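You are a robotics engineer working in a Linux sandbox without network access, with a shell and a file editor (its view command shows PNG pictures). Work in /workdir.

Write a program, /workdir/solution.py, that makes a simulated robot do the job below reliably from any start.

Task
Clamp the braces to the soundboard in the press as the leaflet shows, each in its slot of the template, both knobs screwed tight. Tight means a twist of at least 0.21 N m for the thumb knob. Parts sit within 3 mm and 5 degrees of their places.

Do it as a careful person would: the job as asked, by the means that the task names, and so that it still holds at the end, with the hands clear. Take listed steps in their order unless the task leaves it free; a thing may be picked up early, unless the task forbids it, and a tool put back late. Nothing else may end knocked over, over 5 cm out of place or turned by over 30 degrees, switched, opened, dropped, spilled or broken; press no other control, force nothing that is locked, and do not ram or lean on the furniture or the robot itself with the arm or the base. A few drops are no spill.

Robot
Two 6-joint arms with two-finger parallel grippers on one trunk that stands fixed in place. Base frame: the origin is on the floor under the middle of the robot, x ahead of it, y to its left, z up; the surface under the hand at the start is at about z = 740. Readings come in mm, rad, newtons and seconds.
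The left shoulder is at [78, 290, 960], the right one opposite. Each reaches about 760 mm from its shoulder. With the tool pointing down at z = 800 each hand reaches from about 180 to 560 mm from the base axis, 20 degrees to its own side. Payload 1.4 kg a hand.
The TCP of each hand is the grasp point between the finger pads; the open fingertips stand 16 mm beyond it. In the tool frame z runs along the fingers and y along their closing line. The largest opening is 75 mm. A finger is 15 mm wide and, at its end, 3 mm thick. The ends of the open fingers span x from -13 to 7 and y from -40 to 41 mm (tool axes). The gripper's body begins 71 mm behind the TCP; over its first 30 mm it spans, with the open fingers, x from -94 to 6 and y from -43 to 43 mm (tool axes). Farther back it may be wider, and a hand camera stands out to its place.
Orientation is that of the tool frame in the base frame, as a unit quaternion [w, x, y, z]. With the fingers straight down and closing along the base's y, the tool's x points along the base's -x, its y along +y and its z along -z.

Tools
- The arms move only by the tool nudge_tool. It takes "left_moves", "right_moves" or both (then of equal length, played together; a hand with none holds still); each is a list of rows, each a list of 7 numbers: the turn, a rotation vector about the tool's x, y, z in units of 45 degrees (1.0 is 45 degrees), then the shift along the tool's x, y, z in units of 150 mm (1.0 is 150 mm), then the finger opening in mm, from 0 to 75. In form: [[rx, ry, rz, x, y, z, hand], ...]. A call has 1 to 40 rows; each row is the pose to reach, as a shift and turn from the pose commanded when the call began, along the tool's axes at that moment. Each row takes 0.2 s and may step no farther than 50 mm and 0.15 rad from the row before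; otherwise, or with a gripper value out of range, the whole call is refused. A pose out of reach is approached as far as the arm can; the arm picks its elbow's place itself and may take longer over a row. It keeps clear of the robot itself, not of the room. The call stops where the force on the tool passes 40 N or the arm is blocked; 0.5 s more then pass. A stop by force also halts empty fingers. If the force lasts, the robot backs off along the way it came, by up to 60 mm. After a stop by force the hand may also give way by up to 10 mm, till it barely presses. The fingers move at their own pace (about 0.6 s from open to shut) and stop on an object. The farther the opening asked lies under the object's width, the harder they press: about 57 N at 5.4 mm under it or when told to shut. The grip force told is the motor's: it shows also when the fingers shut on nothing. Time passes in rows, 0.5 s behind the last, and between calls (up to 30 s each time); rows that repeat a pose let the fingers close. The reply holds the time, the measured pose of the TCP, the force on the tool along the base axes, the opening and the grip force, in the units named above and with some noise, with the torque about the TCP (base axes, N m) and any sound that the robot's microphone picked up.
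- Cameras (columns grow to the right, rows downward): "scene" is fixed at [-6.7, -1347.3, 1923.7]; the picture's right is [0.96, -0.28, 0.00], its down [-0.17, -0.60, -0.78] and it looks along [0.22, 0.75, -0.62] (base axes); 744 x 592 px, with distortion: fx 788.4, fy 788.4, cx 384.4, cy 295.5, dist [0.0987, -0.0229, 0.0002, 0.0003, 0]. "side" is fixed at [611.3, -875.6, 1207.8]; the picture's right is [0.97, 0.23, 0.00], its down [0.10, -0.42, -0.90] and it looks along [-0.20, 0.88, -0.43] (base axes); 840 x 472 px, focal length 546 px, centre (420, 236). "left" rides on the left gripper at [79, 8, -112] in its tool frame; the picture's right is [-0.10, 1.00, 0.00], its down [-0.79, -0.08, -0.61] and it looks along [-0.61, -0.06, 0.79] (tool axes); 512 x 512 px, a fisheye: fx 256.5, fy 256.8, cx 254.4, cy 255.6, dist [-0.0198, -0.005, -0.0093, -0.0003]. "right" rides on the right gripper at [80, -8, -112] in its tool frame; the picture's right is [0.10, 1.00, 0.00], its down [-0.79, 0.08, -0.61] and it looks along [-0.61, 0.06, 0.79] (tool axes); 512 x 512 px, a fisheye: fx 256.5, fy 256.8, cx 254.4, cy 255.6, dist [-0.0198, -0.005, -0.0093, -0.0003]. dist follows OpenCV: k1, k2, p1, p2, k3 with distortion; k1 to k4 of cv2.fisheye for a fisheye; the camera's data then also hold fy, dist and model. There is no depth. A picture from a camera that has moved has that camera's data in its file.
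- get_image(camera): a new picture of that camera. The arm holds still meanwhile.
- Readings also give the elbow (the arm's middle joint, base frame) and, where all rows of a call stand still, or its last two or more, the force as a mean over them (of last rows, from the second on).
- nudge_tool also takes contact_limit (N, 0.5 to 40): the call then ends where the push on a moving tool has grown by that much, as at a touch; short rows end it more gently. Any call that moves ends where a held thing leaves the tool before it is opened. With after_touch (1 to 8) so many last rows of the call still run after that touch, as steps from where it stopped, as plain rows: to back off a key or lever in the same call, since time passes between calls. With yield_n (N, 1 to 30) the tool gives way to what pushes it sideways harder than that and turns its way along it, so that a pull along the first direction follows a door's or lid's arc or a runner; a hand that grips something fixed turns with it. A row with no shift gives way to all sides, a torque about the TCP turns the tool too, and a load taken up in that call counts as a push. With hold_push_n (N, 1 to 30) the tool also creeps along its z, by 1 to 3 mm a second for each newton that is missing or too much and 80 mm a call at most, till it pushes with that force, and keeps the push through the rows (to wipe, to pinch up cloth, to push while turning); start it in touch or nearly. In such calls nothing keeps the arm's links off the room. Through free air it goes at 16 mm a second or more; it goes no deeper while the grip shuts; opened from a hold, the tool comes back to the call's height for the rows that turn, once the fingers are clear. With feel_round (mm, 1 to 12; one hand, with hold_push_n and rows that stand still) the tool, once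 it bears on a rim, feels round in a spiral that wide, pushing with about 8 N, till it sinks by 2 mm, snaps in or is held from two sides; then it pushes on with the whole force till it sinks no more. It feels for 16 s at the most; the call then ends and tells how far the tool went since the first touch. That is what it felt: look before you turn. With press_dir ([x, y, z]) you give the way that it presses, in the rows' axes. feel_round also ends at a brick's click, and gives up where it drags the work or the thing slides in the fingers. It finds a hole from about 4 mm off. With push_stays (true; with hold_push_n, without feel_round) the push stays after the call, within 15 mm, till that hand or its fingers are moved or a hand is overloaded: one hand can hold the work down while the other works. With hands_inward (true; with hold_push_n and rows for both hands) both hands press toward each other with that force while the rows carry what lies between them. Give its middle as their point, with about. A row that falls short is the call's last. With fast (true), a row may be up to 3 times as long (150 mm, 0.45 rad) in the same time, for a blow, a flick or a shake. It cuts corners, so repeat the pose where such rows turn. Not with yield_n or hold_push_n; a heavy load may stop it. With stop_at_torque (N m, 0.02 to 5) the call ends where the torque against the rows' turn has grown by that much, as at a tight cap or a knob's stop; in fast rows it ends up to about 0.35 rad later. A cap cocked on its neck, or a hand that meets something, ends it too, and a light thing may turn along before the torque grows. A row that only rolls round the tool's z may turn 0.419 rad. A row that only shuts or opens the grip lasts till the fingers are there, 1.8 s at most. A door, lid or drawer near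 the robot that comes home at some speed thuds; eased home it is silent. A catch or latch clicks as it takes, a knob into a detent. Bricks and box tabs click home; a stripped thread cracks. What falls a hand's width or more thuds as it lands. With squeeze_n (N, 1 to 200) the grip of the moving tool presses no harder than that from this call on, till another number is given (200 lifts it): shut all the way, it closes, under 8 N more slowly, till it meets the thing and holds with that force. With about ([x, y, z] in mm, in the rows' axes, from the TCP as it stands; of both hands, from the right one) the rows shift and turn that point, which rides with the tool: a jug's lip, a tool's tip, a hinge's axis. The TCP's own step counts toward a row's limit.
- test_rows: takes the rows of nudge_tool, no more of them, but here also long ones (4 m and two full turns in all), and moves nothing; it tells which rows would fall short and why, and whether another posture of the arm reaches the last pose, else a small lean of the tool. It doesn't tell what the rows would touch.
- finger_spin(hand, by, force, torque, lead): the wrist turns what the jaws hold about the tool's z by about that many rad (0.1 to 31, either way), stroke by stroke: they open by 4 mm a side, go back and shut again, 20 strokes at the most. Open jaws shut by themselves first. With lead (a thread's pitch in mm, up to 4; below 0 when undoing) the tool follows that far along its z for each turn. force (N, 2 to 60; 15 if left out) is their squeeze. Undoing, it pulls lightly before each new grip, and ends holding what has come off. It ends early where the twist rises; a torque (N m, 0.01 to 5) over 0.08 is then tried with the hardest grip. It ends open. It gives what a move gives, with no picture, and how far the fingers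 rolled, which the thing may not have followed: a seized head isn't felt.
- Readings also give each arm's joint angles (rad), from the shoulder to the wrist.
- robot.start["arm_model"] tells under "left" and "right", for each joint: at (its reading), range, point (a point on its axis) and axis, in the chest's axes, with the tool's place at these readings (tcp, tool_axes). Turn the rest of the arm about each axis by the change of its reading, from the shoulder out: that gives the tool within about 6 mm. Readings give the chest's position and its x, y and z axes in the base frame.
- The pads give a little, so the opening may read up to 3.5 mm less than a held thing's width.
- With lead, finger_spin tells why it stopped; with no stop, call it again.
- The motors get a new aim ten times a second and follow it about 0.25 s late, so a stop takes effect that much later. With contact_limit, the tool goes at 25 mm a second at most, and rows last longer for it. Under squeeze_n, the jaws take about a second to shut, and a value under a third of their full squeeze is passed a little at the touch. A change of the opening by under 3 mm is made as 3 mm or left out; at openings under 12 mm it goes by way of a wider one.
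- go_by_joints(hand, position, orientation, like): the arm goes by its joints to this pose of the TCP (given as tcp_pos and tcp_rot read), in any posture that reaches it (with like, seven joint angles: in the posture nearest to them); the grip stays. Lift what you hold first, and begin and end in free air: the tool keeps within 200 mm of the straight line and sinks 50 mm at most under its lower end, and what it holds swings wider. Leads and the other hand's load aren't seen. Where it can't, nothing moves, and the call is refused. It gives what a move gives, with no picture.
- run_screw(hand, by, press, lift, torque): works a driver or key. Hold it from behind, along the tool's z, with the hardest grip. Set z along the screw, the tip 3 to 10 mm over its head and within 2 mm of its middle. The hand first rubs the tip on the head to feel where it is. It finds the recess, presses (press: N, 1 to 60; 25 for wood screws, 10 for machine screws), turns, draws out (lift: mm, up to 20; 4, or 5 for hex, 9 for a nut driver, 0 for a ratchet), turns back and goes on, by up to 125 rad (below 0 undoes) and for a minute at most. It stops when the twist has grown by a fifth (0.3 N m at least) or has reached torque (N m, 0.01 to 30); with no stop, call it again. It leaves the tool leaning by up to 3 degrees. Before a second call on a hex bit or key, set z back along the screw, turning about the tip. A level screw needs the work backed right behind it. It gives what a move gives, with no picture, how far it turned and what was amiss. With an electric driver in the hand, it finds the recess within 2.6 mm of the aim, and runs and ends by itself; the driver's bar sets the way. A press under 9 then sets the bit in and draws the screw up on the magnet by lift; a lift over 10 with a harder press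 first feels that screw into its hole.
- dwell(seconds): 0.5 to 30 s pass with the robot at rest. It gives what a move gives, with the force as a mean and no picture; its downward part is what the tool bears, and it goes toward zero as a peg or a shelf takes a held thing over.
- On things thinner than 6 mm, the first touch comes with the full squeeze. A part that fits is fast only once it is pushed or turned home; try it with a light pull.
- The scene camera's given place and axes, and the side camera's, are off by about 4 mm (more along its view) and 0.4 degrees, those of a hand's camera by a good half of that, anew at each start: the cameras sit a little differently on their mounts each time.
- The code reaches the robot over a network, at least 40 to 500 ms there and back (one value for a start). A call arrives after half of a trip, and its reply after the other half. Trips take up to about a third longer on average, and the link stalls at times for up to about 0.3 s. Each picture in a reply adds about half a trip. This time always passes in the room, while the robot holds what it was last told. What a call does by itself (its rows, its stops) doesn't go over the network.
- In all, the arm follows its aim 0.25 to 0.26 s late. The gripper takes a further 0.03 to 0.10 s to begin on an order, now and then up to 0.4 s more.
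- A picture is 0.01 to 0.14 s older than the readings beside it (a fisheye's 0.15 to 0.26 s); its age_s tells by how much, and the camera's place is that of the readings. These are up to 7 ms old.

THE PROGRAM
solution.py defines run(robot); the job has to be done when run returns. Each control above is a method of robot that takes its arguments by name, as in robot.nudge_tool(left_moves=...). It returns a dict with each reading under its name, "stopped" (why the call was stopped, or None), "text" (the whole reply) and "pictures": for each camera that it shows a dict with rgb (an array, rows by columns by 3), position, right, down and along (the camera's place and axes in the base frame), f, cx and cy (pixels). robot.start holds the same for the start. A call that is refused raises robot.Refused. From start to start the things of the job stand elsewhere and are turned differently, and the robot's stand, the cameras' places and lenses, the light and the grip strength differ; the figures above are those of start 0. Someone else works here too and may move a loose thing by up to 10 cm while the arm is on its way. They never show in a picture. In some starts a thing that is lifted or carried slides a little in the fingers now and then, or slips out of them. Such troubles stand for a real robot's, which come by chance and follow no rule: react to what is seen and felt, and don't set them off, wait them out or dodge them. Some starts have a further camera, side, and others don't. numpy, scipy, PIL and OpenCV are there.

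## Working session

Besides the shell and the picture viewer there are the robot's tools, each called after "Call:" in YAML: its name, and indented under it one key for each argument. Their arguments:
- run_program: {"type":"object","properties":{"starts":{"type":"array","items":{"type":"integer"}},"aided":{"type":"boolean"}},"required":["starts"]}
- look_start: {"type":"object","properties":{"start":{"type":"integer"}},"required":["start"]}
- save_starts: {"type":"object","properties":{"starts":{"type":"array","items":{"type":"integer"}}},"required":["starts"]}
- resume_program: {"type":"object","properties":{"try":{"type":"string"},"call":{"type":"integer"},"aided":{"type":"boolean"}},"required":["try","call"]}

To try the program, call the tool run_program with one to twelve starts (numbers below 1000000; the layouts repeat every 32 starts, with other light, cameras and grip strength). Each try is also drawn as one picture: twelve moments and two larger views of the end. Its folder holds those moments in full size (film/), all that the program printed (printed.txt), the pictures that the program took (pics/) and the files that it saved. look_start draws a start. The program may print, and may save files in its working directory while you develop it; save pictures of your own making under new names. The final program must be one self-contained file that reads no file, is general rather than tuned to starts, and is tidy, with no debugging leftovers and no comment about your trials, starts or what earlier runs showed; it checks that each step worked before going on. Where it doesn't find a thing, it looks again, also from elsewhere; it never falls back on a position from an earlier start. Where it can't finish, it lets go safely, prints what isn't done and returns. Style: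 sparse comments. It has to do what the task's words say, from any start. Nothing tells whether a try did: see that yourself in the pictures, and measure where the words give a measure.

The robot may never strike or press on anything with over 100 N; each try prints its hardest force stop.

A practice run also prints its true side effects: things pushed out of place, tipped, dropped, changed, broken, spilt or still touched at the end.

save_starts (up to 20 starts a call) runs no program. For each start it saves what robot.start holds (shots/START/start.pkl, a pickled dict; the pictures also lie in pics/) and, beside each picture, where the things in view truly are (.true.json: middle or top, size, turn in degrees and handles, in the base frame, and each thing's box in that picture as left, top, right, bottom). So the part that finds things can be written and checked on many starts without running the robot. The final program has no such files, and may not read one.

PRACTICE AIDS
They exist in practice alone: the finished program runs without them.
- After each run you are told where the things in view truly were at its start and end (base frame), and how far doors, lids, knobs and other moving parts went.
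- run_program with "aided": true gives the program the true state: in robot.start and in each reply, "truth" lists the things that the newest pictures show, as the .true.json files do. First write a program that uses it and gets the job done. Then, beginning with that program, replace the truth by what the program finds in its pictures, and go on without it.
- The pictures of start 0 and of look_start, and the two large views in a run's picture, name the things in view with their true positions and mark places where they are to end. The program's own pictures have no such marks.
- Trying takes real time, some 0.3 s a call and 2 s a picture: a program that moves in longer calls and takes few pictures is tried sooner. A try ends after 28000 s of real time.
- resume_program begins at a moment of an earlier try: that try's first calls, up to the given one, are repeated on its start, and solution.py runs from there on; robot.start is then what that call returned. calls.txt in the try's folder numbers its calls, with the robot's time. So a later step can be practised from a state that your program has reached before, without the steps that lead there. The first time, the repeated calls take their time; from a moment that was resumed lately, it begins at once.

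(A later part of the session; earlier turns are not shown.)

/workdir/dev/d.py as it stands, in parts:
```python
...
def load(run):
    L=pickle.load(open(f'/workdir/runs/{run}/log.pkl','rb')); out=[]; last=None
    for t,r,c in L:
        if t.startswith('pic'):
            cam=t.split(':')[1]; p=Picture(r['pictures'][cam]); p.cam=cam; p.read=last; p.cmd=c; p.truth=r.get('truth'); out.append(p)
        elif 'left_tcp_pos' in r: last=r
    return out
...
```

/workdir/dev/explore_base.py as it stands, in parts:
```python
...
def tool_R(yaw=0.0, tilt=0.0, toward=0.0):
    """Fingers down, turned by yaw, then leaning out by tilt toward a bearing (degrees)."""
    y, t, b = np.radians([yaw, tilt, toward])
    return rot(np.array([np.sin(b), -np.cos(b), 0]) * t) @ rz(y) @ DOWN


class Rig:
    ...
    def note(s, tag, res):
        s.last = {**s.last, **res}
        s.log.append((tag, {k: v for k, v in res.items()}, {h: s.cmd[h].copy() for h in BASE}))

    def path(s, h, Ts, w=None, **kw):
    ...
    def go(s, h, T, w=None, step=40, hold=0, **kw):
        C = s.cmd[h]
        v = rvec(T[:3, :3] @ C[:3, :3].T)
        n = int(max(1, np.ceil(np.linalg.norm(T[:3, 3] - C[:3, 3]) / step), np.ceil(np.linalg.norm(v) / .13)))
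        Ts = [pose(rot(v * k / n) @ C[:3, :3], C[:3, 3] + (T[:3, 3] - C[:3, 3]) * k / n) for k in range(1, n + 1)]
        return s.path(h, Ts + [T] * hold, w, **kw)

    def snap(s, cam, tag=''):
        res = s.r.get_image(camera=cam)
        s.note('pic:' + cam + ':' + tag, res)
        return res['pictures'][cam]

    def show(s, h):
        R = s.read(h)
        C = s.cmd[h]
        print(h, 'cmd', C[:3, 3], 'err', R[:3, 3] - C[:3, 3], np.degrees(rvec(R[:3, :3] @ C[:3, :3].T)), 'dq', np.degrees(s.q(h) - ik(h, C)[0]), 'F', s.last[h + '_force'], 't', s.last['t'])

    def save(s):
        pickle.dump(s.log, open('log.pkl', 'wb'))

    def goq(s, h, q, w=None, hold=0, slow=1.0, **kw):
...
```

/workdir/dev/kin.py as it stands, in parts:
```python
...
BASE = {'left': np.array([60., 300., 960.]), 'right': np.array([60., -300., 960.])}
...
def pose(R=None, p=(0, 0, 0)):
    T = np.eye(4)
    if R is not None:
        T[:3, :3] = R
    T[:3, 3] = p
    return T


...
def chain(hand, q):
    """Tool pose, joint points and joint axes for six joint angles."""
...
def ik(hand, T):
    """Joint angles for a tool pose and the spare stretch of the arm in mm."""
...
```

View /workdir/start0/pics/000_scene.png

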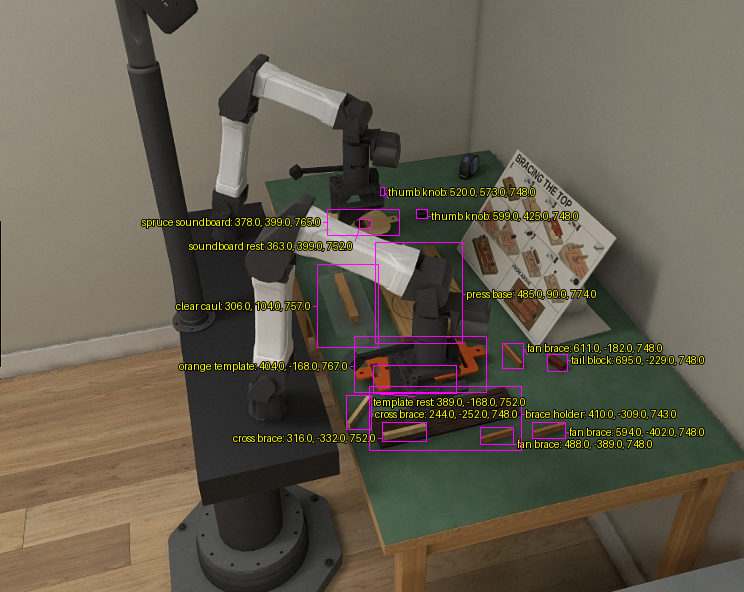

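View /workdir/start0/pics/000_side.png

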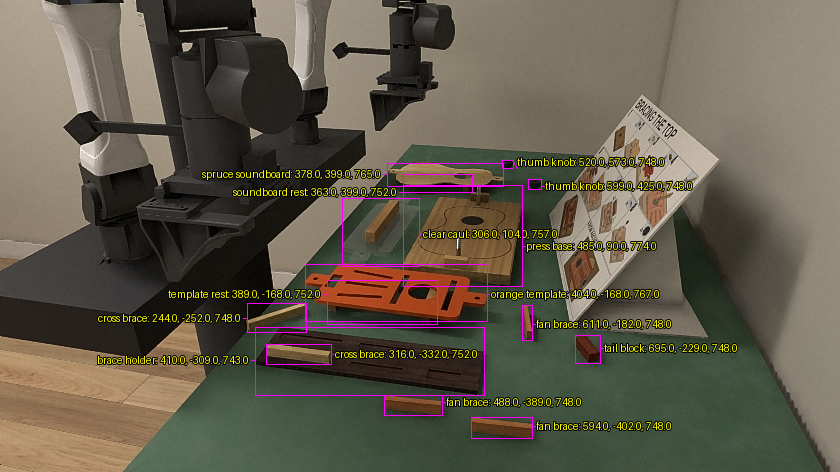

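```bash
cd /workdir; cat summ.py; python3 summ.py | head -80; cat shots/0/pics/*side*.true.json 2>/dev/null | head -c 5000; ls shots/0 shots/0/pics; cat t6.py | head -80
```

```text
import json,pickle,glob,numpy as np
for s in range(32):
    th={}
    L=[]
    for c in ['scene','left','right','side']:
        try: t=json.load(open(f'shots/{s}/pics/000_{c}.true.json'))['things']
        except: continue
        for x in t:
            k=(x['name'],tuple(x['centre']))
            if k not in th: th[k]=x
    d=pickle.load(open(f'shots/{s}/start.pkl','rb'))
    print(s,list(d['pictures']),d['left_tcp_pos'],d['right_tcp_pos'],d['chest position'])
    print('   ',' | '.join(f"{x['name'].split()[0][:5]}{x['name'].split()[-1][:4]} {int(x['centre'][0])},{int(x['centre'][1])},{int(x['centre'][2])} y{int(x['yaw'])}" + (f" t{x['tilt']}" if x['tilt'] else '') for k,x in sorted(th.items())))
0 ['scene', 'right', 'left', 'side'] [300.1, 144.3, 961.8] [275.8, -442.4, 959.9] [-0.1, 0.1, 960.1]
    bracehold 410,-309,743 y-88 | clearcaul 306,104,757 y-91 | crossbrac 244,-252,748 y46 | crossbrac 316,-332,752 y2 | fanbrac 488,-389,748 y-176 | fanbrac 594,-402,748 y-176 | fanbrac 611,-182,748 y98 | orangtemp 404,-168,767 y180 | pressbase 485,90,774 y-90 | soundrest 363,399,752 y-90 | sprucsoun 378,399,765 y180 | tailbloc 695,-229,748 y-65 | templrest 389,-168,752 y-90 | thumbknob 520,573,748 y87 | thumbknob 599,425,748 y-78
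1 ['scene', 'right', 'left', 'side'] [323.5, 85.8, 962.6] [244.6, -480.3, 1018.4] [-0.0, -0.2, 959.9]
    bracehold 504,-402,743 y-90 | clearcaul 383,2,757 y-92 | crossbrac 666,-322,748 y162 | crossbrac 693,-232,748 y14 | fanbrac 365,-494,748 y140 | fanbrac 462,-472,748 y-175 | fanbrac 742,-472,748 y-179 | orangtemp 511,-255,767 y179 | pressbase 585,-10,774 y-90 | soundrest 468,267,752 y-90 | sprucsoun 483,267,765 y-180 | tailbloc 331,-348,748 y-105 | templrest 496,-255,752 y-91 | thumbknob 381,441,748 y-111 | thumbknob 558,395,748 y-44
2 ['scene', 'right', 'left', 'side'] [318.1, 92.5, 963.4] [245.8, -479.8, 997.5] [-0.1, 0.1, 959.7]
    bracehold 404,-352,743 y-90 | clearcaul 319,37,757 y-87 | crossbrac 237,-64,748 y93 | crossbrac 622,-290,748 y20 | fanbrac 422,-455,748 y-165 | fanbrac 483,-299,748 y-177 | fanbrac 498,-524,748 y-139 | leaflleaf 736,-19,873 y-99 | orangtemp 410,-219,767 y180 | pressbase 485,40,774 y-90 | soundrest 328,319,752 y-92 | sprucsoun 343,318,765 y178 | tailbloc 284,-465,748 y162 | templrest 395,-218,752 y-90 | thumbknob 471,542,748 y97 | thumbknob 578,394,748 y-170
3 ['scene', 'right', 'left', 'side'] [272.1, -7.3, 965.2] [330.3, -395.2, 961.8] [-0.2, 0.2, 960.0]
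    bracehold 454,-502,743 y-90 | clearcaul 352,-107,757 y-89 | crossbrac 307,-350,748 y102 | crossbrac 393,-644,748 y-123 | fanbrac 520,-441,748 y-7 | fanbrac 605,-583,748 y-141 | fanbrac 679,-385,748 y24 | orangtemp 460,-369,767 y180 | pressbase 535,-110,774 y-90 | soundrest 533,188,752 y-86 | sprucsoun 548,189,765 y-176 | tailbloc 275,-480,748 y-100 | templrest 445,-368,752 y-90 | thumbknob 315,230,748 y57 | thumbknob 352,366,748 y32
4 ['scene', 'right', 'left', 'side'] [274.8, 446.2, 1015.3] [251.5, -479.9, 987.2] [0.1, -0.1, 959.9]
    bracehold 504,-352,743 y-90 | clearcaul 390,33,757 y-86 | crossbrac 398,-472,748 y100 | crossbrac 472,-457,748 y-96 | fanbrac 544,-301,748 y-5 | fanbrac 550,-456,748 y-107 | fanbrac 683,-476,748 y21 | orangtemp 510,-219,767 y180 | soundrest 552,319,752 y-86 | sprucsoun 567,320,765 y-176 | tailbloc 751,-240,748 y97 | templrest 495,-218,752 y-90 | thumbknob 402,511,748 y130 | thumbknob 529,460,748 y-121
5 ['scene', 'right', 'left', 'side'] [309.3, 119.5, 962.2] [246.4, -480.6, 959.5] [0.1, -0.1, 960.0]
    bracehold 454,-352,743 y-90 | clearcaul 358,38,757 y-94 | crossbrac 420,-296,748 y6 | crossbrac 557,-489,748 y-129 | fanbrac 392,-448,748 y170 | fanbrac 549,-413,743 y14 t90 | fanbrac 650,-159,748 y-88 | orangtemp 464,-202,767 y-180 | pressbase 535,40,774 y-90 | soundrest 525,373,752 y-91 | sprucsoun 540,373,765 y179 | tailbloc 712,-337,748 y11 | templrest 449,-201,752 y-90 | thumbknob 317,381,748 y-120 | thumbknob 345,264,748 y141
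6 ['scene', 'right', 'left', 'side'] [308.6, 125.6, 990.5] [282.9, -175.1, 1026.8] [0.1, -0.0, 960.0]
    bracehold 454,-352,743 y-90 | clearcaul 364,50,757 y-89 | crossbrac 273,-393,748 y-93 | crossbrac 493,-447,748 y-123 | fanbrac 321,-272,748 y43 | fanbrac 410,-444,748 y131 | fanbrac 654,-187,748 y86 | orangtemp 458,-205,767 y-180 | pressbase 535,40,774 y-90 | soundrest 423,358,752 y-86 | sprucsoun 438,359,765 y-176 | tailbloc 659,-368,748 y-90 | templrest 443,-205,752 y-90 | thumbknob 380,250,748 y3 | thumbknob 578,403,748 y66
7 ['scene', 'right', 'left', 'side'] [300.4, 392.2, 960.5] [203.7, -519.6, 988.5] [0.0, 0.0, 960.1]
    bracehold 404,-452,743 y-90 | clearcaul 311,-80,757 y-93 | crossbrac 286,-556,748 y74 | crossbrac 422,-544,748 y22 | fanbrac 221,-357,748 y-80 | fanbrac 361,-399,748 y1 | fanbrac 661,-408,748 y12 | orangtemp 401,-320,767 y180 | soundrest 395,215,752 y-90 | sprucsoun 410,215,765 y180 | tailbloc 611,-569,748 y1 | templrest 386,-319,752 y-90 | thumbknob 427,336,748 y78 | thumbknob 436,466,748 y-67
8 ['scene', 'right', 'left', 'side'] [276.1, 442.7, 957.0] [245.7, -482.0, 1011.8] [0.1, 0.1, 960.1]
    bracehold 504,-402,743 y-90 | clearcaul 387,-3,757 y-91 | crossbrac 335,-238,748 y92 | crossbrac 438,-491,748 y-173 | fanbrac 387,-458,748 y-177 | fanbrac 719,-224,748 y-127 | fanbrac 738,-417,748 y-175 | orangtemp 503,-283,767 y179 | soundrest 488,285,752 y-89 | sprucsoun 503,285,765 y-179 | tailbloc 654,-333,748 y14 | templrest 488,-282,752 y-91 | thumbknob 420,440,748 y54 | thumbknob 725,181,748 y-42
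9 ['scene', 'right', 'left', 'side'] [284.5, 425.0, 960.0] [283.7, -564.3, 964.6] [-0.0, 0.0, 959.8]
    bracehold 454,-352,743 y-90 | clearcaul 343,25,757 y-88 | crossbrac 308,-213,748 y-40 | crossbrac 509,-295,748 y-167 | fanbrac 623,-160,748 y-37 | fanbrac 645,-456,748 y174 | fanbrac 662,-342,748 y-114 | orangtemp 460,-219,767 y180 | soundrest 463,331,752 y-94 | sprucsoun 478,330,765 y176 | tailbloc 418,-481,748 y-163 | templrest 445,-218,752 y-90 | thumbknob 293,242,748 y99 | thumbknob 517,487,748 y131
10 ['scene', 'right', 'left', 'side'] [307.0, 126.1, 962.4] [262.7, -457.5, 1006.4] [-0.1, 0.1, 960.0]
    bracehold 404,-302,743 y-90 | clearcaul 311,97,757 y-89 | crossbrac 272,-201,748 y-97 | crossbrac 309,-428,748 y-77 | fanbrac 398,-400,748 y-17 | fanbrac 534,-443,748 y-98 | fanbrac 591,-396,748 y113 | orangtemp 444,-159,767 y-179 | pressbase 485,90,774 y-90 | soundrest 347,375,752 y-89 | sprucsoun 362,376,765 y-179 | tailbloc 632,-276,748 y113 | templrest 429,-159,752 y-89 | thumbknob 442,620,748 y-137 | thumbknob 541,569,748 y-124
11 ['scene', 'right', 'left', 'side'] [302.2, 141.5, 994.2] [261.0, -465.7, 1007.2] [0.1, -0.0, 960.0]
    bracehold 563,-350,743 y-89 | clearcaul 443,46,757 y-92 | crossbrac 402,-205,748 y-82 | crossbrac 574,-437,748 y99 | fanbrac 438,-439,748 y13 | fanbrac 753,-274,748 y-50 | fanbrac 758,-458,748 y149 | orangtemp 558,-205,767 y178 | pressbase 635,40,774 y-90 | soundrest 566,318,752 y-91 | sprucsoun 581,317,765 y179 | tailbloc 533,-274,748 y-18 | thumbknob 389,315,748 y-47 | thumbknob 416,467,748 y-170
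12 ['scene', 'right', 'left', 'side'] [299.9, 394.4, 957.2] [328.6, -329.0, 962.2] [-0.1, 0.0, 959.8]
    bracehold 404,-452,743 y-90 | clearcaul 314,-55,757 y-93 | crossbrac 287,-243,748 y-5 | crossbrac 707,-438,748 y103 | fanbrac 261,-361,748 y-104 | fanbrac 416,-530,748 y152 | fanbrac 561,-409,748 y-24 | orangtemp 410,-319,767 y180 | pressbase 485,-60,774 y-90 | soundrest 380,212,752 y-91 | sprucsoun 395,212,765 y179 | tailbloc 509,-562,748 y-68 | templrest 395,-318,752 y-90 | thumbknob 477,412,748 y31 | thumbknob 543,199,748 y21
13 ['scene', 'right', 'left', 'side'] [287.8, 425.1, 961.6] [234.1, -499.5, 961.3] [-0.2, -0.0, 959.8]
    bracehold 504,-402,743 y-90 | clearcaul 389,-31,757 y-90 | crossbrac 481,-533,748 y-37 | crossbrac 652,-300,748 y81 | fanbrac 517,-423,752 y0 | fanbrac 712,-261,748 y-42 | fanbrac 715,-429,748 y-100 | orangtemp 510,-269,767 y180 | soundrest 490,265,752 y-88 | sprucsoun 505,266,765 y-178 | tailbloc 355,-488,748 y-89 | templrest 495,-268,752 y-90 | thumbknob 534,376,748 y45 | thumbknob 651,396,748 y118
14 ['scene', 'right', 'left', 'side'] [320.2, 100.1, 962.1] [349.4, -180.3, 962.1] [-0.1, -0.0, 960.1]
    bracehold 454,-352,743 y-90 | clearcaul 326,41,757 y-90 | crossbrac 293,-211,748 y-73 | crossbrac 294,-466,748 y90 | fanbrac 391,-441,748 y-177 | fanbrac 479,-548,748 y-60 | fanbrac 699,-333,748 y-162 | orangtemp 467,-208,767 y177 | pressbase 535,40,774 y-90 | soundrest 423,316,752 y-88 | sprucsoun 438,317,765 y-178 | tailbloc 646,-404,748 y-39 | templrest 452,-206,752 y-93 | thumbknob 553,434,748 y-162 | thumbknob 618,501,748 y32
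15 ['scene', 'right', 'left', 'side'] [267.4, 55.2, 963.3] [232.8, -495.3, 960.6] [-0.0, 0.0, 960.0]
    bracehold 404,-402,743 y-90 | clearcaul 312,-23,757 y-89 | crossbrac 265,-499,748 y-48 | crossbrac 379,-508,748 y105 | fanbrac 443,-509,748 y-40 | fanbrac 499,-316,748 y-40 | fanbrac 585,-460,748 y-109 | orangtemp 335,-294,767 y-166 | pressbase 485,-10,774 y-90 | soundrest 391,269,752 y-89 | sprucsoun 406,269,765 y-179 | tailbloc 618,-201,748 y-107 | templrest 320,-297,752 y-76 | thumbknob 401,438,748 y38 | thumbknob 507,391,748 y86
16 ['scene', 'right', 'left', 'side'] [281.2, 429.5, 957.4] [237.5, -491.8, 960.0] [0.2, -0.2, 959.8]
    bracehold 454,-402,743 y-90 | clearcaul 337,-6,757 y-91 | crossbrac 459,-562,748 y20 | crossbrac 515,-216,748 y179 | fanbrac 368,-482,748 y51 | fanbrac 456,-495,748 y-173 | fanbrac 749,-224,748 y61 | orangtemp 440,-278,767 y177 | soundrest 507,283,752 y-96 | sprucsoun 522,282,765 y174 | tailbloc 646,-497,748 y115 | templrest 425,-277,752 y-93 | thumbknob 384,475,748 y61 | thumbknob 542,431,748 y0
17 ['scene', 'right', 'left', 'side'] [310.1, 116.6, 962.2] [240.4, -490.1, 959.7] [-0.1, 0.2, 960.0]
    bracehold 502,-405,743 y-93 | clearcaul 401,-16,757 y-93 | crossbrac 410,-379,752 y-3 | crossbrac 533,-202,748 y-10 | fanbrac 426,-538,748 y-53 | fanbrac 653,-524,748 y11 | fanbrac 734,-400,748 y70 | orangtemp 517,-271,767 y176 | pressbase 585,-10,774 y-90 | soundrest 470,302,752 y-97 | sprucsoun 485,300,765 y173 | tailbloc 342,-301,748 y-84 | templrest 502,-270,752 y-94 | thumbknob 513,489,748 y3 | thumbknob 676,473,748 y-9
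18 ['scene', 'right', 'left', 'side'] [305.8, 128.7, 962.3] [252.7, -476.7, 1002.8] [0.3, 0.1, 960.1]
    bracehold 504,-352,743 y-90 | clearcaul 402,48,757 y-82 | crossbrac 401,-431,748 y0 | crossbrac 557,-440,748 y28 | fanbrac 361,-234,748 y97 | fanbrac 498,-279,748 y-13 | fanbrac 517,-373,752 y0 | orangtemp 542,-211,767 y178 | pressbase 585,40,774 y-90 | soundrest 596,343,752 y-93 | sprucsoun 611,343,765 y177 | tailbloc 614,-293,748 y-8 | thumbknob 379,432,748 y-65 | thumbknob 503,510,748 y-157
19 ['scene', 'right', 'left', 'side'] [269.8, 41.0, 963.9] [304.6, -250.4, 1017.3] [-0.0, 0.2, 960.1]
    bracehold 454,-452,743 y-90 | clearcaul 341,-57,757 y-92 | crossbrac 332,-526,748 y-155 | crossbrac 414,-568,748 y97 | fanbrac 499,-582,748 y-86 | fanbrac 578,-555,748 y-46 | fanbrac 612,-375,748 y169 | orangtemp 449,-311,767 y179 | pressbase 535,-60,774 y-90 | soundrest 403,219,752 y-91 | sprucsoun 418,219,765 y179 | tailbloc 593,-280,748 y-98 | templrest 434,-311,752 y-91 | thumbknob 356,142,748 y128 | thumbknob 410,408,748 y-104
20 ['scene', 'right', 'left', 'side'] [270.0, 36.9, 964.3] [359.6, -316.6, 961.9] [-0.0, -0.1, 959.8]
    bracehold 404,-402,743 y-90 | clearcaul 292,-16,757 y79 | crossbrac 282,-259,748 y150 | crossbrac 286,-502,748 y-54 | fanbrac 479,-555,748 y-165 | fanbrac 500,-462,743 y-14 t90 | fanbrac 663,-307,748 y32 | orangtemp 514,-258,767 y180 | pressbase 485,-10,774 y-90 | soundrest 420,295,752 y-79 | sprucsoun 435,298,765 y-169 | tailbloc 591,-454,748 y-71 | templrest 499,-257,752 y-90 | thumbknob 273,298,748 y-49 | thumbknob 576,228,748 y136
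21 ['scene', 'right', 'left', 'side'] [286.7, 421.2, 956.9] [334.0, -264.7, 961.7] [0.1, 0.1, 960.0]
    bracehold 432,-431,743 y-90 | clearcaul 293,-13,757 y-92 | crossbrac 304,-543,748 y-62 | crossbrac 338,-410,752 y0 | fanbrac 245,-291,748 y-51 | fanbrac 406,-365,748 y171 | fanbrac 590,-246,748 y-17 | orangtemp 410,-269,767 y180 | pressbase 485,-10,774 y-90 | soundrest 398,305,752 y-90 | sprucsoun 413,305,765 y-180 | tailbloc 369,-515,748 y-11 | templrest 395,-268,752 y-90 | thumbknob 451,442,748 y15 | thumbknob 550,221,748 y-140
22 ['scene', 'right', 'left', 'side'] [313.2, 110.5, 963.4] [252.8, -477.8, 985.8] [-0.0, 0.0, 960.1]
    bracehold 454,-352,743 y-90 | clearcaul 367,46,757 y-88 | crossbrac 310,-481,748 y-128 | crossbrac 360,-331,752 y0 | fanbrac 478,-298,748 y-170 | fanbrac 483,-463,748 y29 | fanbrac 705,-389,748 y52 | orangtemp 469,-213,767 y180 | pressbase 535,40,774 y-90 | soundrest 454,362,752 y-87 | sprucsoun 469,363,765 y-177 | tailbloc 286,-163,748 y-173 | templrest 454,-213,752 y-90 | thumbknob 391,519,748 y-140 | thumbknob 701,283,748 y-120
23 ['scene', 'right', 'left', 'side'] [310.0, 117.2, 962.6] [288.4, -166.9, 1023.7] [-0.0, 0.1, 960.0]
    bracehold 404,-352,743 y-90 | clearcaul 313,28,757 y-89 | crossbrac 504,-458,748 y-83 | crossbrac 588,-469,748 y40 | fanbrac 352,-459,748 y-107 | fanbrac 417,-331,752 y0 | fanbrac 575,-331,748 y119 | orangtemp 419,-212,767 y-179 | pressbase 485,40,774 y-90 | soundrest 365,309,752 y-92 | sprucsoun 380,308,765 y178 | tailbloc 350,-301,748 y6 | templrest 404,-212,752 y-89 | thumbknob 335,475,748 y36 | thumbknob 440,480,748 y124
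24 ['scene', 'right', 'left', 'side'] [271.4, 27.3, 996.9] [306.6, -247.5, 1003.5] [-0.0, 0.1, 960.2]
    bracehold 454,-452,743 y-90 | clearcaul 363,-71,757 y-93 | crossbrac 323,-564,748 y-77 | crossbrac 391,-580,748 y-98 | fanbrac 425,-506,748 y-13 | fanbrac 532,-254,748 y4 | fanbrac 602,-517,743 y160 t90 | orangtemp 450,-332,767 y-172 | pressbase 535,-60,774 y-90 | soundrest 447,229,752 y-97 | sprucsoun 462,227,765 y173 | tailbloc 527,-567,748 y69 | templrest 435,-334,752 y-82 | thumbknob 353,389,748 y43 | thumbknob 605,424,748 y150
25 ['scene', 'right', 'left', 'side'] [265.8, 60.7, 963.3] [299.2, -256.8, 997.7] [-0.1, 0.0, 960.2]
    bracehold 454,-502,743 y-90 | clearcaul 374,-119,757 y-91 | crossbrac 307,-328,748 y149 | crossbrac 668,-577,748 y80 | fanbrac 388,-450,748 y11 | fanbrac 425,-644,748 y49 | fanbrac 637,-337,748 y77 | orangtemp 460,-369,767 y180 | pressbase 535,-110,774 y-90 | soundrest 386,193,752 y-100 | sprucsoun 401,191,765 y170 | tailbloc 474,-575,748 y136 | templrest 445,-368,752 y-90 | thumbknob 284,-118,748 y97 | thumbknob 574,346,748 y-125
26 ['scene', 'right', 'left', 'side'] [267.4, -40.2, 964.9] [337.5, -389.7, 962.5] [0.1, 0.0, 960.0]
    bracehold 404,-502,743 y-90 | clearcaul 283,-126,757 y-89 | crossbrac 290,-454,748 y179 | crossbrac 420,-610,748 y163 | fanbrac 344,-603,748 y82 | fanbrac 639,-536,748 y-29 | fanbrac 667,-442,748 y-149 | orangtemp 410,-369,767 y180 | pressbase 485,-110,774 y-90 | soundrest 347,171,752 y-95 | sprucsoun 362,170,765 y175 | tailbloc 254,-603,748 y48 | templrest 395,-368,752 y-90 | thumbknob 402,324,748 y-150 | thumbknob 414,264,748 y-117
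27 ['scene', 'right', 'left', 'side'] [255.3, 92.0, 997.6] [356.1, -251.8, 962.5] [0.3, -0.0, 959.9]
    bracehold 404,-352,743 y-90 | clearcaul 300,27,757 y-93 | crossbrac 364,-512,748 y-161 | crossbrac 476,-303,748 y-2 | fanbrac 286,-175,748 y33 | fanbrac 310,-267,748 y95 | fanbrac 464,-440,748 y-144 | orangtemp 437,-217,767 y179 | pressbase 485,40,774 y-90 | soundrest 404,333,752 y-88 | sprucsoun 419,333,765 y-178 | tailbloc 676,-286,748 y167 | templrest 422,-216,752 y-91 | thumbknob 439,486,748 y-94 | thumbknob 511,444,748 y-76
28 ['scene', 'right', 'left', 'side'] [269.2, 42.5, 964.2] [207.5, -522.1, 959.9] [0.0, -0.1, 960.2]
    bracehold 404,-452,743 y-90 | clearcaul 317,-80,757 y-91 | crossbrac 227,-542,748 y-100 | crossbrac 334,-587,748 y111 | fanbrac 438,-390,748 y178 | fanbrac 471,-579,748 y-19 | fanbrac 589,-532,748 y71 | orangtemp 410,-319,767 y180 | pressbase 485,-60,774 y-90 | soundrest 417,232,752 y-92 | sprucsoun 432,231,765 y178 | tailbloc 542,-355,748 y-150 | templrest 395,-318,752 y-90 | thumbknob 310,381,748 y-27 | thumbknob 487,408,748 y-46
29 ['scene', 'right', 'left', 'side'] [303.1, 138.9, 1003.0] [275.2, -450.6, 959.7] [0.2, -0.1, 959.9]
    bracehold 430,-295,743 y-94 | clearcaul 352,99,757 y-93 | crossbrac 663,-366,748 y-118 | crossbrac 674,-265,748 y130 | fanbrac 295,-123,748 y26 | fanbrac 443,-385,748 y141 | fanbrac 445,-275,752 y-4 | orangtemp 458,-165,767 y179 | pressbase 535,90,774 y-90 | soundrest 387,379,752 y-93 | sprucsoun 402,378,765 y177 | tailbloc 531,-323,752 y-4 | templrest 443,-164,752 y-91 | thumbknob 389,464,748 y145 | thumbknob 422,576,748 y-137
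30 ['scene', 'right', 'left', 'side'] [267.5, 53.3, 984.7] [233.7, -495.0, 960.1] [-0.0, -0.2, 959.9]
    bracehold 454,-402,743 y-90 | clearcaul 335,-12,757 y-91 | crossbrac 547,-535,748 y30 | crossbrac 746,-471,748 y154 | fanbrac 297,-518,748 y82 | fanbrac 442,-529,748 y73 | fanbrac 686,-346,748 y123 | orangtemp 477,-272,767 y-177 | pressbase 535,-10,774 y-90 | soundrest 399,292,752 y-92 | sprucsoun 414,291,765 y178 | tailbloc 287,-292,748 y-31 | templrest 462,-273,752 y-87 | thumbknob 463,508,748 y45 | thumbknob 620,190,748 y-5
31 ['scene', 'right', 'left', 'side'] [322.6, 228.4, 983.2] [279.7, -441.2, 981.4] [-0.0, -0.2, 959.9]
    bracehold 454,-302,743 y-90 | clearcaul 349,81,757 y-89 | crossbrac 306,-228,748 y-14 | crossbrac 694,-206,748 y-40 | fanbrac 281,-161,748 y-79 | fanbrac 343,-408,748 y68 | fanbrac 484,-411,748 y-28 | orangtemp 460,-169,767 y180 | pressbase 535,90,774 y-90 | soundrest 418,385,752 y-98 | sprucsoun 432,383,765 y172 | tailbloc 649,-371,748 y106 | templrest 445,-168,752 y-90 | thumbknob 438,565,748 y73 | thumbknob 670,312,748 y-128
{"time_s": 0.0, "things": [{"name": "spruce soundboard", "centre": [378.0, 399.0, 765.0], "size": [288.0, 170.0, 2.0], "yaw": 180.0, "tilt": 0, "foot_top_z": [764.0, 766.0], "box": [387, 163, 503, 186]}, {"name": "orange template", "centre": [404.0, -168.0, 767.0], "size": [288.0, 119.0, 7.0], "yaw": 180.0, "tilt": 0, "foot_top_z": [764.0, 771.0], "box": [305, 264, 487, 321]}, {"name": "cross brace", "centre": [244.0, -252.0, 748.0], "size": [88.0, 9.0, 16.0], "yaw": 46.0, "tilt": 0, "foot_top_z": [740.0, 756.0], "box": [247, 303, 306, 332]}, {"name": "cross brace", "centre": [316.0, -332.0, 752.0], "size": [88.0, 9.0, 16.0], "yaw": 2.0, "tilt": 0, "foot_top_z": [744.0, 760.0], "box": [266, 344, 331, 364]}, {"name":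 "tail block", "centre": [695.0, -229.0, 748.0], "size": [40.0, 16.0, 16.0], "yaw": -65.0, "tilt": 0, "foot_top_z": [740.0, 756.0], "box": [575, 335, 600, 363]}, {"name": "fan brace", "centre": [594.0, -402.0, 748.0], "size": [68.0, 7.0, 16.0], "yaw": -176.0, "tilt": 0, "foot_top_z": [740.0, 756.0], "box": [471, 417, 532, 438]}, {"name": "fan brace", "centre": [488.0, -389.0, 748.0], "size": [68.0, 7.0, 16.0], "yaw": -176.0, "tilt": 0, "foot_top_z": [740.0, 756.0], "box": [384, 395, 442, 415]}, {"name": "fan brace", "centre": [611.0, -182.0, 748.0], "size": [68.0, 7.0, 16.0], "yaw": 98.0, "tilt": 0, "foot_top_z": [740.0, 756.0], "box": [522, 305, 532, 340]}, {"name": "clear caul", "centre": [306.0, 104.0, 757.0], "size": [320.0, 100.0, 34.0], "yaw": -91.0, "tilt": 0, "foot_top_z": [740.0, 774.0], "box": [342, 198, 419, 266]}, {"name": "thumb knob", "centre": [599.0, 425.0, 748.0], "size": [31.0, 31.0, 17.0], "yaw": -78.0, "tilt": 0, "foot_top_z": [740.0, 757.0], "box": [528, 179, 541, 189]}, {"name": "thumb knob", "centre": [520.0, 573.0, 748.0], "size": [31.0, 31.0, 17.0], "yaw": 87.0, "tilt": 0, "foot_top_z": [740.0, 757.0], "box": [502, 160, 513, 168]}, {"name": "press base", "centre": [485.0, 90.0, 774.0], "size": [328.0, 184.0, 69.0], "yaw": -90.0, "tilt": 0, "foot_top_z": [740.0, 809.0], "box": [403, 185, 522, 286]}, {"name": "brace holder", "centre": [410.0, -309.0, 743.0], "size": [80.0, 298.0, 7.0], "yaw": -88.0, "tilt": 0, "foot_top_z": [740.0, 747.0], "box": [255, 327, 484, 395]}, {"name": "soundboard rest", "centre": [363.0, 399.0, 752.0], "size": [80.0, 164.0, 24.0], "yaw": -90.0, "tilt": 0, "foot_top_z": [740.0, 764.0], "box": [403, 174, 472, 192]}, {"name": "template rest", "centre": [389.0, -168.0, 752.0], "size": [80.0, 164.0, 24.0], "yaw": -90.0, "tilt":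 0, "foot_top_z": [740.0, 764.0], "box": [327, 280, 437, 324]}]}shots/0:
pics
start.pkl

shots/0/pics:
000_left.json
000_left.png
000_left.true.json
000_right.json
000_right.png
000_right.true.json
000_scene.json
000_scene.png
000_scene.true.json
000_side.json
000_side.png
000_side.true.json
import sys; sys.path.insert(0,'dev')
from d import *
masks=pickle.load(open('dev/masks75.pkl','rb'))
ppar,pobs=pickle.load(open('dev/press_ba.pkl','rb'))
tp,bp,cp=pickle.load(open('dev/parts_ba.pkl','rb'))
src=open('t5.py').read()
A=pose(rz(np.pi/2),(485,40,764))
G=float(sys.argv[1])
R={r:load(r) for r in ['004_start23','004_start2']}
for P in R.values():
    for p in P: p.raw=p.img; p.img=(p.img/128)**G*128
def press(p):
    return prism(rect(p['L'],p['W']),-p['h'],0,(1,-1,0),4)+ring(circle(p['cr'],p['cx']),0,(-.4,-.2,0),1)+ring(bout([p[f'r{i}'] for i in range(25)]),0,(.4,.3,0),2)
obs=[]
for r,i,C in pobs: R[r][i].free=masks[R[r][i].cam]; obs.append([R[r][i],C])
bundle(press,ppar,['W','h','cx','cr','r0','r12','r24'],obs,(2,2),False)
for p,C in obs: p.T=A@inv(C); p.ok=True
exec(src[src.index('def gather'):src.index('tp=dict')]); exec(src[src.index('def board'):src.index('bp={')]); exec(src[src.index('def caul'):src.index('cp=dict')])
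def zz(obs): print('  z',np.median([(o[0].T@o[1])[2,3] for o in obs if hasattr(o[0],'ok')]).round(2))
o=gather(board(bp),{'004_start23':pose(rz(np.radians(-2)),(380,308,764)),'004_start2':pose(rz(np.radians(-2)),(343,318,764))})
bundle(board,bp,['half','sr','sx','hr','hx','r4','r10','r17'],o,(2,2),False); zz(o)
tp['h']=7
def tm2(p):
    E=tmpl(p); return E[(E.kind==0)|True]
def tm3(p):
    E=tmpl(p); m=E.kind==1; B=E[m]; B.P[:,2]=0; B.N1[:]=(0,0,-1); E.kind[:]=0; B.kind[:]=0
    return E+B
o=gather(tm3(tp),{'004_start23':pose(rz(np.radians(1)),(419,-212,764)),'004_start2':pose(None,(410,-219,764))},150,.4)
bundle(tm3,tp,list(tp),o,(3,3,2,2,2),True); zz(o)
o=gather(caul(cp),{'004_start23':pose(rz(np.radians(91)),(313,28,748)),'004_start2':pose(rz(np.radians(93)),(319,37,748))},100,.45)
bundle(caul,cp,list(cp),o,(3,2,2),False); zz(o)
if G>2:
    ims=[]
    for s in (1,-1):
        v=sorted(obs,key=lambda o:np.linalg.norm(apply(o[1],[131*s,0,40])))
        n=0
        for p,C in v:
            uv=p.lens(apply(C,[[131*s,0,25]]))[0]
            if np.linalg.norm(uv-256)>215 or not p.free[int(uv[1]),int(uv[0])]: continue
            e=inv(C)[:3,3]-[131*s,0,0]
            if np.hypot(*e[:2])<45: continue
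            d=unit(np.r_[e[:2],0]); side=np.cross([0,0,1],d)
            T=A@pose(np.c_[side,[0,0,1],d],(131*s,0,0))
            im=p.ortho(T,np.arange(-12,12,.1),np.arange(60,-6,-.1),p.raw).copy()
            for x in(-4,4): im[::6,int((x+12)*10)]=(0,255,255)
            for z in range(0,60,5): im[int((60-z)*10),:12]=255
            cv2.putText(im,f'el{np.degrees(np.arctan2(e[2]-45,np.hypot(*e[:2]))):.0f}',(15,15),0,.5,(255,255,255))
            ims.append(im); n+=1
            if n==4: break
    grid(ims,8,'v1.png')
```

```bash
cd /workdir; python3 -c "
import cv2,numpy as np
a=cv2.imread('shots/0/pics/000_left.png')[::-1,::-1]; b=cv2.imread('shots/0/pics/000_right.png')[::-1,::-1]
cv2.imwrite('v1.png',cv2.resize(np.hstack([a,b]),None,fx=1.5,fy=1.5,interpolation=cv2.INTER_CUBIC))"
```

```text
(no output)
```

View /workdir/v1.png

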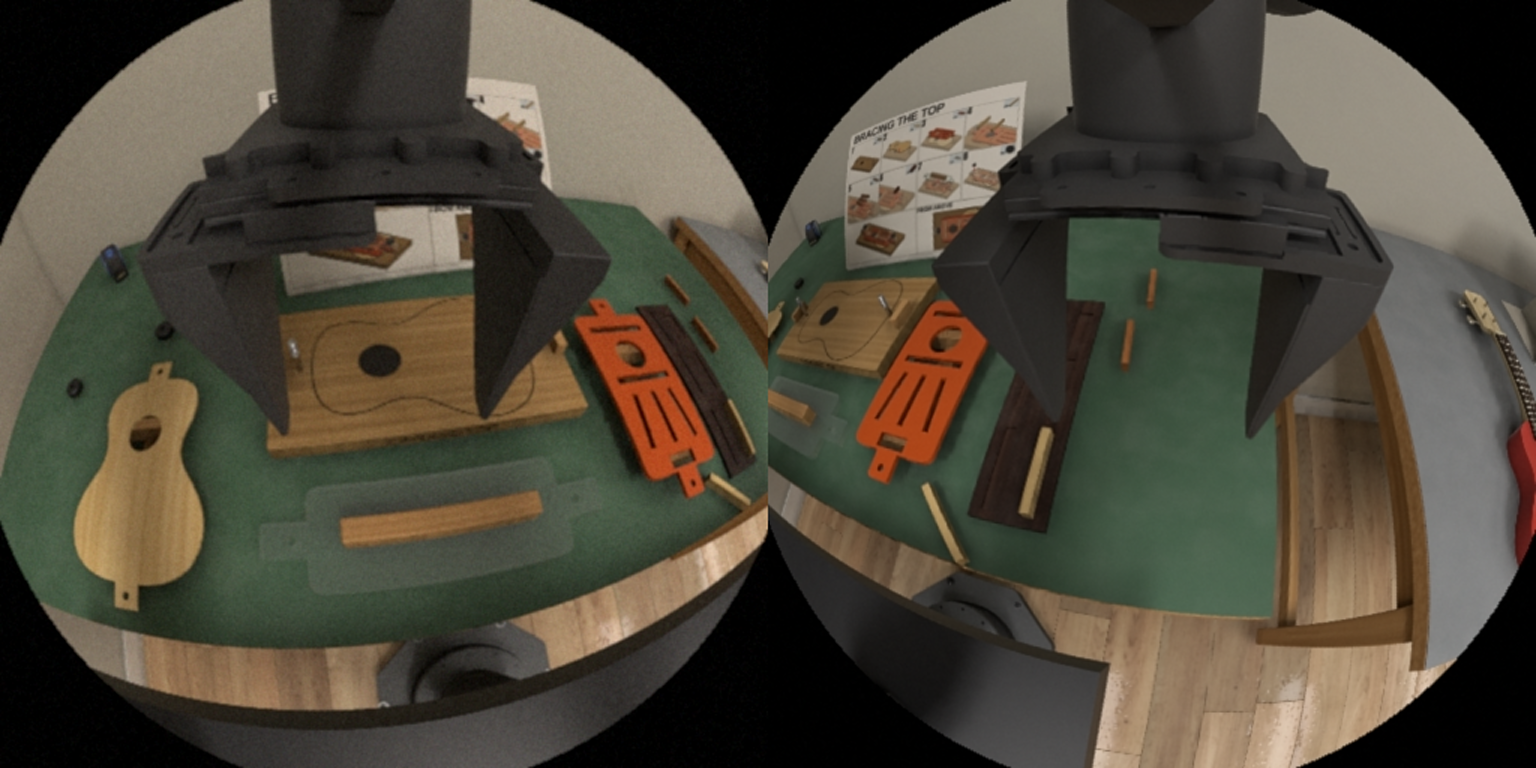

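```bash
cd /workdir; cat dev/ex3.py; cat dev/plot.py; cat > t7.py <<'E'
import sys; sys.path.insert(0,'dev')
from d import *
ims=[]
for run in ['004_start2','004_start23']:
    L=pickle.load(open(f'runs/{run}/log.pkl','rb'))
    for h in BASE:
        prev=None; D=[]
        for t,r,c in L:
            if h+'_joint angles' not in r: continue
            q=np.array(r[h+'_joint angles'])[[0,1,3,4,5,6]]; qc=ik(h,c[h])[0]
            if prev is not None and np.abs(qc-prev).max()>1e-3: D.append(np.r_[np.degrees(qc-prev),np.degrees(q-qc),q])
            prev=qc
        D=np.array(D)
        print(run,h,len(D))
        for j in range(6):
            m=np.abs(D[:,j])>5; d=D[m]
            T=[chain(h,x[12:]) for x in d]
            lev=np.array([np.cross(t[2][j],(t[1][3]+t[1][4])/2-t[1][j])[2]/300 for t in T])
            s=np.sign(d[:,j]); A=np.c_[s,np.ones(len(d)),s*lev,lev] if j in(1,2,3) else np.c_[s,np.ones(len(d))]
            x=np.linalg.lstsq(A,d[:,6+j],rcond=None)[0]; r=d[:,6+j]-A@x
            print('  j',j+1,len(d),x,'sd',r.std().round(3),'mad',np.median(abs(r)).round(3))
E
python3 t7.py
```

```text
def both(g, qs):
    mv = {}
    for h in BASE:
        rows = []
        for q in qs[h]:
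            D = inv(g.cmd[h]) @ chain(h, q)[0]
            rows.append([float(v) for v in [*(rvec(D[:3, :3]) / (np.pi / 4)), *(D[:3, 3] / 150), g.w[h]]])
        mv[h + '_moves'] = rows
    res = g.r.nudge_tool(**mv)
    for h in BASE:
        g.cmd[h] = chain(h, qs[h][-1])[0]
    g.note('move', res)


def run(robot):
    g = Rig(robot)
    try:
        q0 = {'left': ik('left', pose(tool_R(0, 20, -10), (520, 200, 860)))[0], 'right': ik('right', pose(tool_R(0, 0, 0), (420, -300, 840)))[0]}
        print(q0)
        for h in BASE:
            g.goq(h, q0[h])
        sg = np.array([1, 1, -1, 1, 1, 1.])
        a = 0
        for d in [0.15] * 30 + [-0.15] * 50:
            a += d
            both(g, {h: [q0[h] + np.radians(a) * sg] for h in BASE})
        g.note('mark', {})
        for n in (1, 2, 4, 8, 16):
            for d in (4, -4, 4, -4):
                both(g, {h: [q0[h] + np.radians(a + d * (k + 1) / n) * sg for k in range(n)] for h in BASE})
                a += d
                g.note('dwell', robot.dwell(seconds=0.5))
        g.note('mark', {})
        for amp in np.arange(0.4, 3.0, 0.2):
            for s in (1, 1, -1, -1):
                q = {h: g.q(h) for h in BASE}
                both(g, {h: [q[h], q[h] + s * np.radians(amp) * sg, q[h]] for h in BASE})
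    finally:
        g.save()
import numpy as np, cv2
def scatter(panels,out,cols=3,W=480,H=360):
    rows=(len(panels)+cols-1)//cols
    im=np.full((rows*H,cols*W,3),255,np.uint8)
    cs=[(200,0,0),(0,0,220),(0,140,0),(0,140,220),(160,0,160),(90,90,90)]
    for i,(title,series,*lim) in enumerate(panels):
        ox,oy=(i%cols)*W,(i//cols)*H
        X=np.concatenate([np.asarray(s[0],float) for s in series]);Y=np.concatenate([np.asarray(s[1],float) for s in series])
        x0,x1,y0,y1=lim[0] if lim else (X.min(),X.max(),Y.min(),Y.max())
        x1+=1e-9;y1+=1e-9
        f=lambda x,y:(int(ox+45+(np.clip(x,x0,x1)-x0)/(x1-x0)*(W-60)),int(oy+H-25-(np.clip(y,y0,y1)-y0)/(y1-y0)*(H-50)))
        for t in np.linspace(0,1,5):
            x=x0+t*(x1-x0);y=y0+t*(y1-y0)
            cv2.line(im,f(x,y0),f(x,y1),(215,215,215));cv2.line(im,f(x0,y),f(x1,y),(215,215,215))
            cv2.putText(im,f'{x:.3g}',(f(x,y0)[0]-12,oy+H-8),0,.38,(0,0,0));cv2.putText(im,f'{y:.3g}',(ox+2,f(x0,y)[1]+4),0,.38,(0,0,0))
        cv2.putText(im,title,(ox+50,oy+16),0,.5,(0,0,0))
        for k,s in enumerate(series):
            for x,y in zip(s[0],s[1]): cv2.circle(im,f(x,y),2,cs[k%6],-1)
            if len(s)>2: cv2.polylines(im,[np.array([f(x,y) for x,y in zip(s[0],s[1])])],False,cs[k%6])
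    cv2.imwrite(out,im)
004_start2 left 79
  j 1 24 [-0.08 -0.05] sd 0.169 mad 0.125
  j 2 20 [-0.16  0.44  0.89  0.33] sd 0.266 mad 0.186
  j 3 24 [ 0.48 -5.9   1.43 -7.54] sd 0.391 mad 0.142
  j 4 23 [-0.78  0.03 -2.46  8.93] sd 0.407 mad 0.209
  j 5 19 [-0.63 -0.05] sd 0.14 mad 0.073
  j 6 26 [-0.88 -0.07] sd 0.374 mad 0.107
004_start2 right 80
  j 1 18 [-0.18 -0.01] sd 0.182 mad 0.12
  j 2 20 [-0.36 -0.4   0.72 -0.46] sd 0.232 mad 0.1
  j 3 25 [-2.79  1.94 -2.3   2.27] sd 0.303 mad 0.239
  j 4 24 [-0.96  0.51 -3.77  9.3 ] sd 0.246 mad 0.142
  j 5 13 [-0.56 -0.13] sd 0.105 mad 0.074
  j 6 26 [-0.78 -0.04] sd 0.132 mad 0.079
004_start23 left 79
  j 1 24 [-0.19 -0.02] sd 0.194 mad 0.129
  j 2 20 [0.25 0.58 1.11 0.31] sd 0.265 mad 0.229
  j 3 24 [-3.28 -0.42 -3.01 -0.84] sd 0.421 mad 0.302
  j 4 23 [-0.82 -0.08 -2.15  3.09] sd 0.518 mad 0.34
  j 5 19 [-0.64  0.04] sd 0.168 mad 0.124
  j 6 26 [-0.87 -0.01] sd 0.549 mad 0.187
004_start23 right 80
  j 1 17 [-0.23 -0.08] sd 0.285 mad 0.112
  j 2 20 [0.87 0.54 1.51 0.13] sd 0.262 mad 0.191
  j 3 25 [-0.51 -0.81  0.08 -1.  ] sd 0.531 mad 0.318
  j 4 24 [-0.79  0.41 -2.24  8.48] sd 0.384 mad 0.299
  j 5 13 [-0.67  0.03] sd 0.168 mad 0.107
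  j 6 26 [-0.72  0.02] sd 0.153 mad 0.108
```

```bash
cd /workdir; cat > dev/ex4.py <<'E'


def run(robot):
    g = Rig(robot)
    try:
        g.goq('right', ik('right', pose(tool_R(0, 0, 0), (480, -560, 860)))[0])
        g.goq('left', ik('left', pose(tool_R(0, 0, 0), (460, 90, 850)))[0])
        for w in (75, 60, 45, 31, 20, 9, 0):
            for h in BASE:
                g.path(h, [g.cmd[h]] * 4, w)
            for h in BASE:
                g.snap(h, str(w))
            print(w, g.last['left_width'], g.last['right_width'], g.last['left_gripper_force'])
        # the right hand seen from the left one and from the side
        g.goq('left', ik('left', pose(tool_R(-70, 0, 0), (380, 60, 940)))[0], 75)
        for yaw, w in ((0, 40), (90, 40), (-60, 40), (0, 0)):
            g.goq('right', ik('right', pose(tool_R(yaw, 0, 0), (400, -230, 900)))[0], w, hold=2)
            g.snap('left', 'other'); g.snap('side', 'other')
        g.goq('left', ik('left', pose(tool_R(0, 0, 0), (380, 300, 940)))[0], 75)
        # touch the table
        T = pose(tool_R(0, 0, 0), (330, -580, 830))
        g.goq('right', ik('right', T)[0], 0)
        g.show('right')
        r = g.go('right', pose(T[:3, :3], (330, -580, 725)), step=5, contact_limit=8)
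        print(r['text']); g.show('right'); g.snap('side', 'touch')
        r = robot.nudge_tool(right_moves=[[0, 0, 0, 0, 0, 0, 0]] * 3); g.note('move', r); g.show('right')
        r = robot.nudge_tool(right_moves=[[0, 0, 0, 0, 0, -.2, 0]] * 3); g.note('move', r); g.show('right')
        r = robot.nudge_tool(right_moves=[[0, 0, 0, 0, 0, 0, 0]] * 20, hold_push_n=6); g.note('move', r); print(r['text']); g.show('right')
        r = robot.nudge_tool(right_moves=[[0, 0, 0, 0, 0, 0, 0]] * 3); g.note('move', r); g.show('right')
        r = robot.nudge_tool(right_moves=[[0, 0, 0, 0, 0, -.3, 0]] * 3); g.note('move', r); g.show('right')
        r = robot.go_by_joints(hand='right', position=[330, -580, 830], orientation=[0, 0, 1, 0]); g.note('move', r); g.cmd['right'] = T; print(r['text']); g.show('right')
        for z in (790, 770, 760, 750, 740, 730, 720, 710, 700, 740, 760, 780):
            g.go('right', pose(T[:3, :3], (330, -580, z)), step=10, hold=2); g.show('right')
    finally:
        g.save()
E
cat dev/kin.py dev/explore_base.py dev/ex4.py > solution.py
```

```text
(no output)
```

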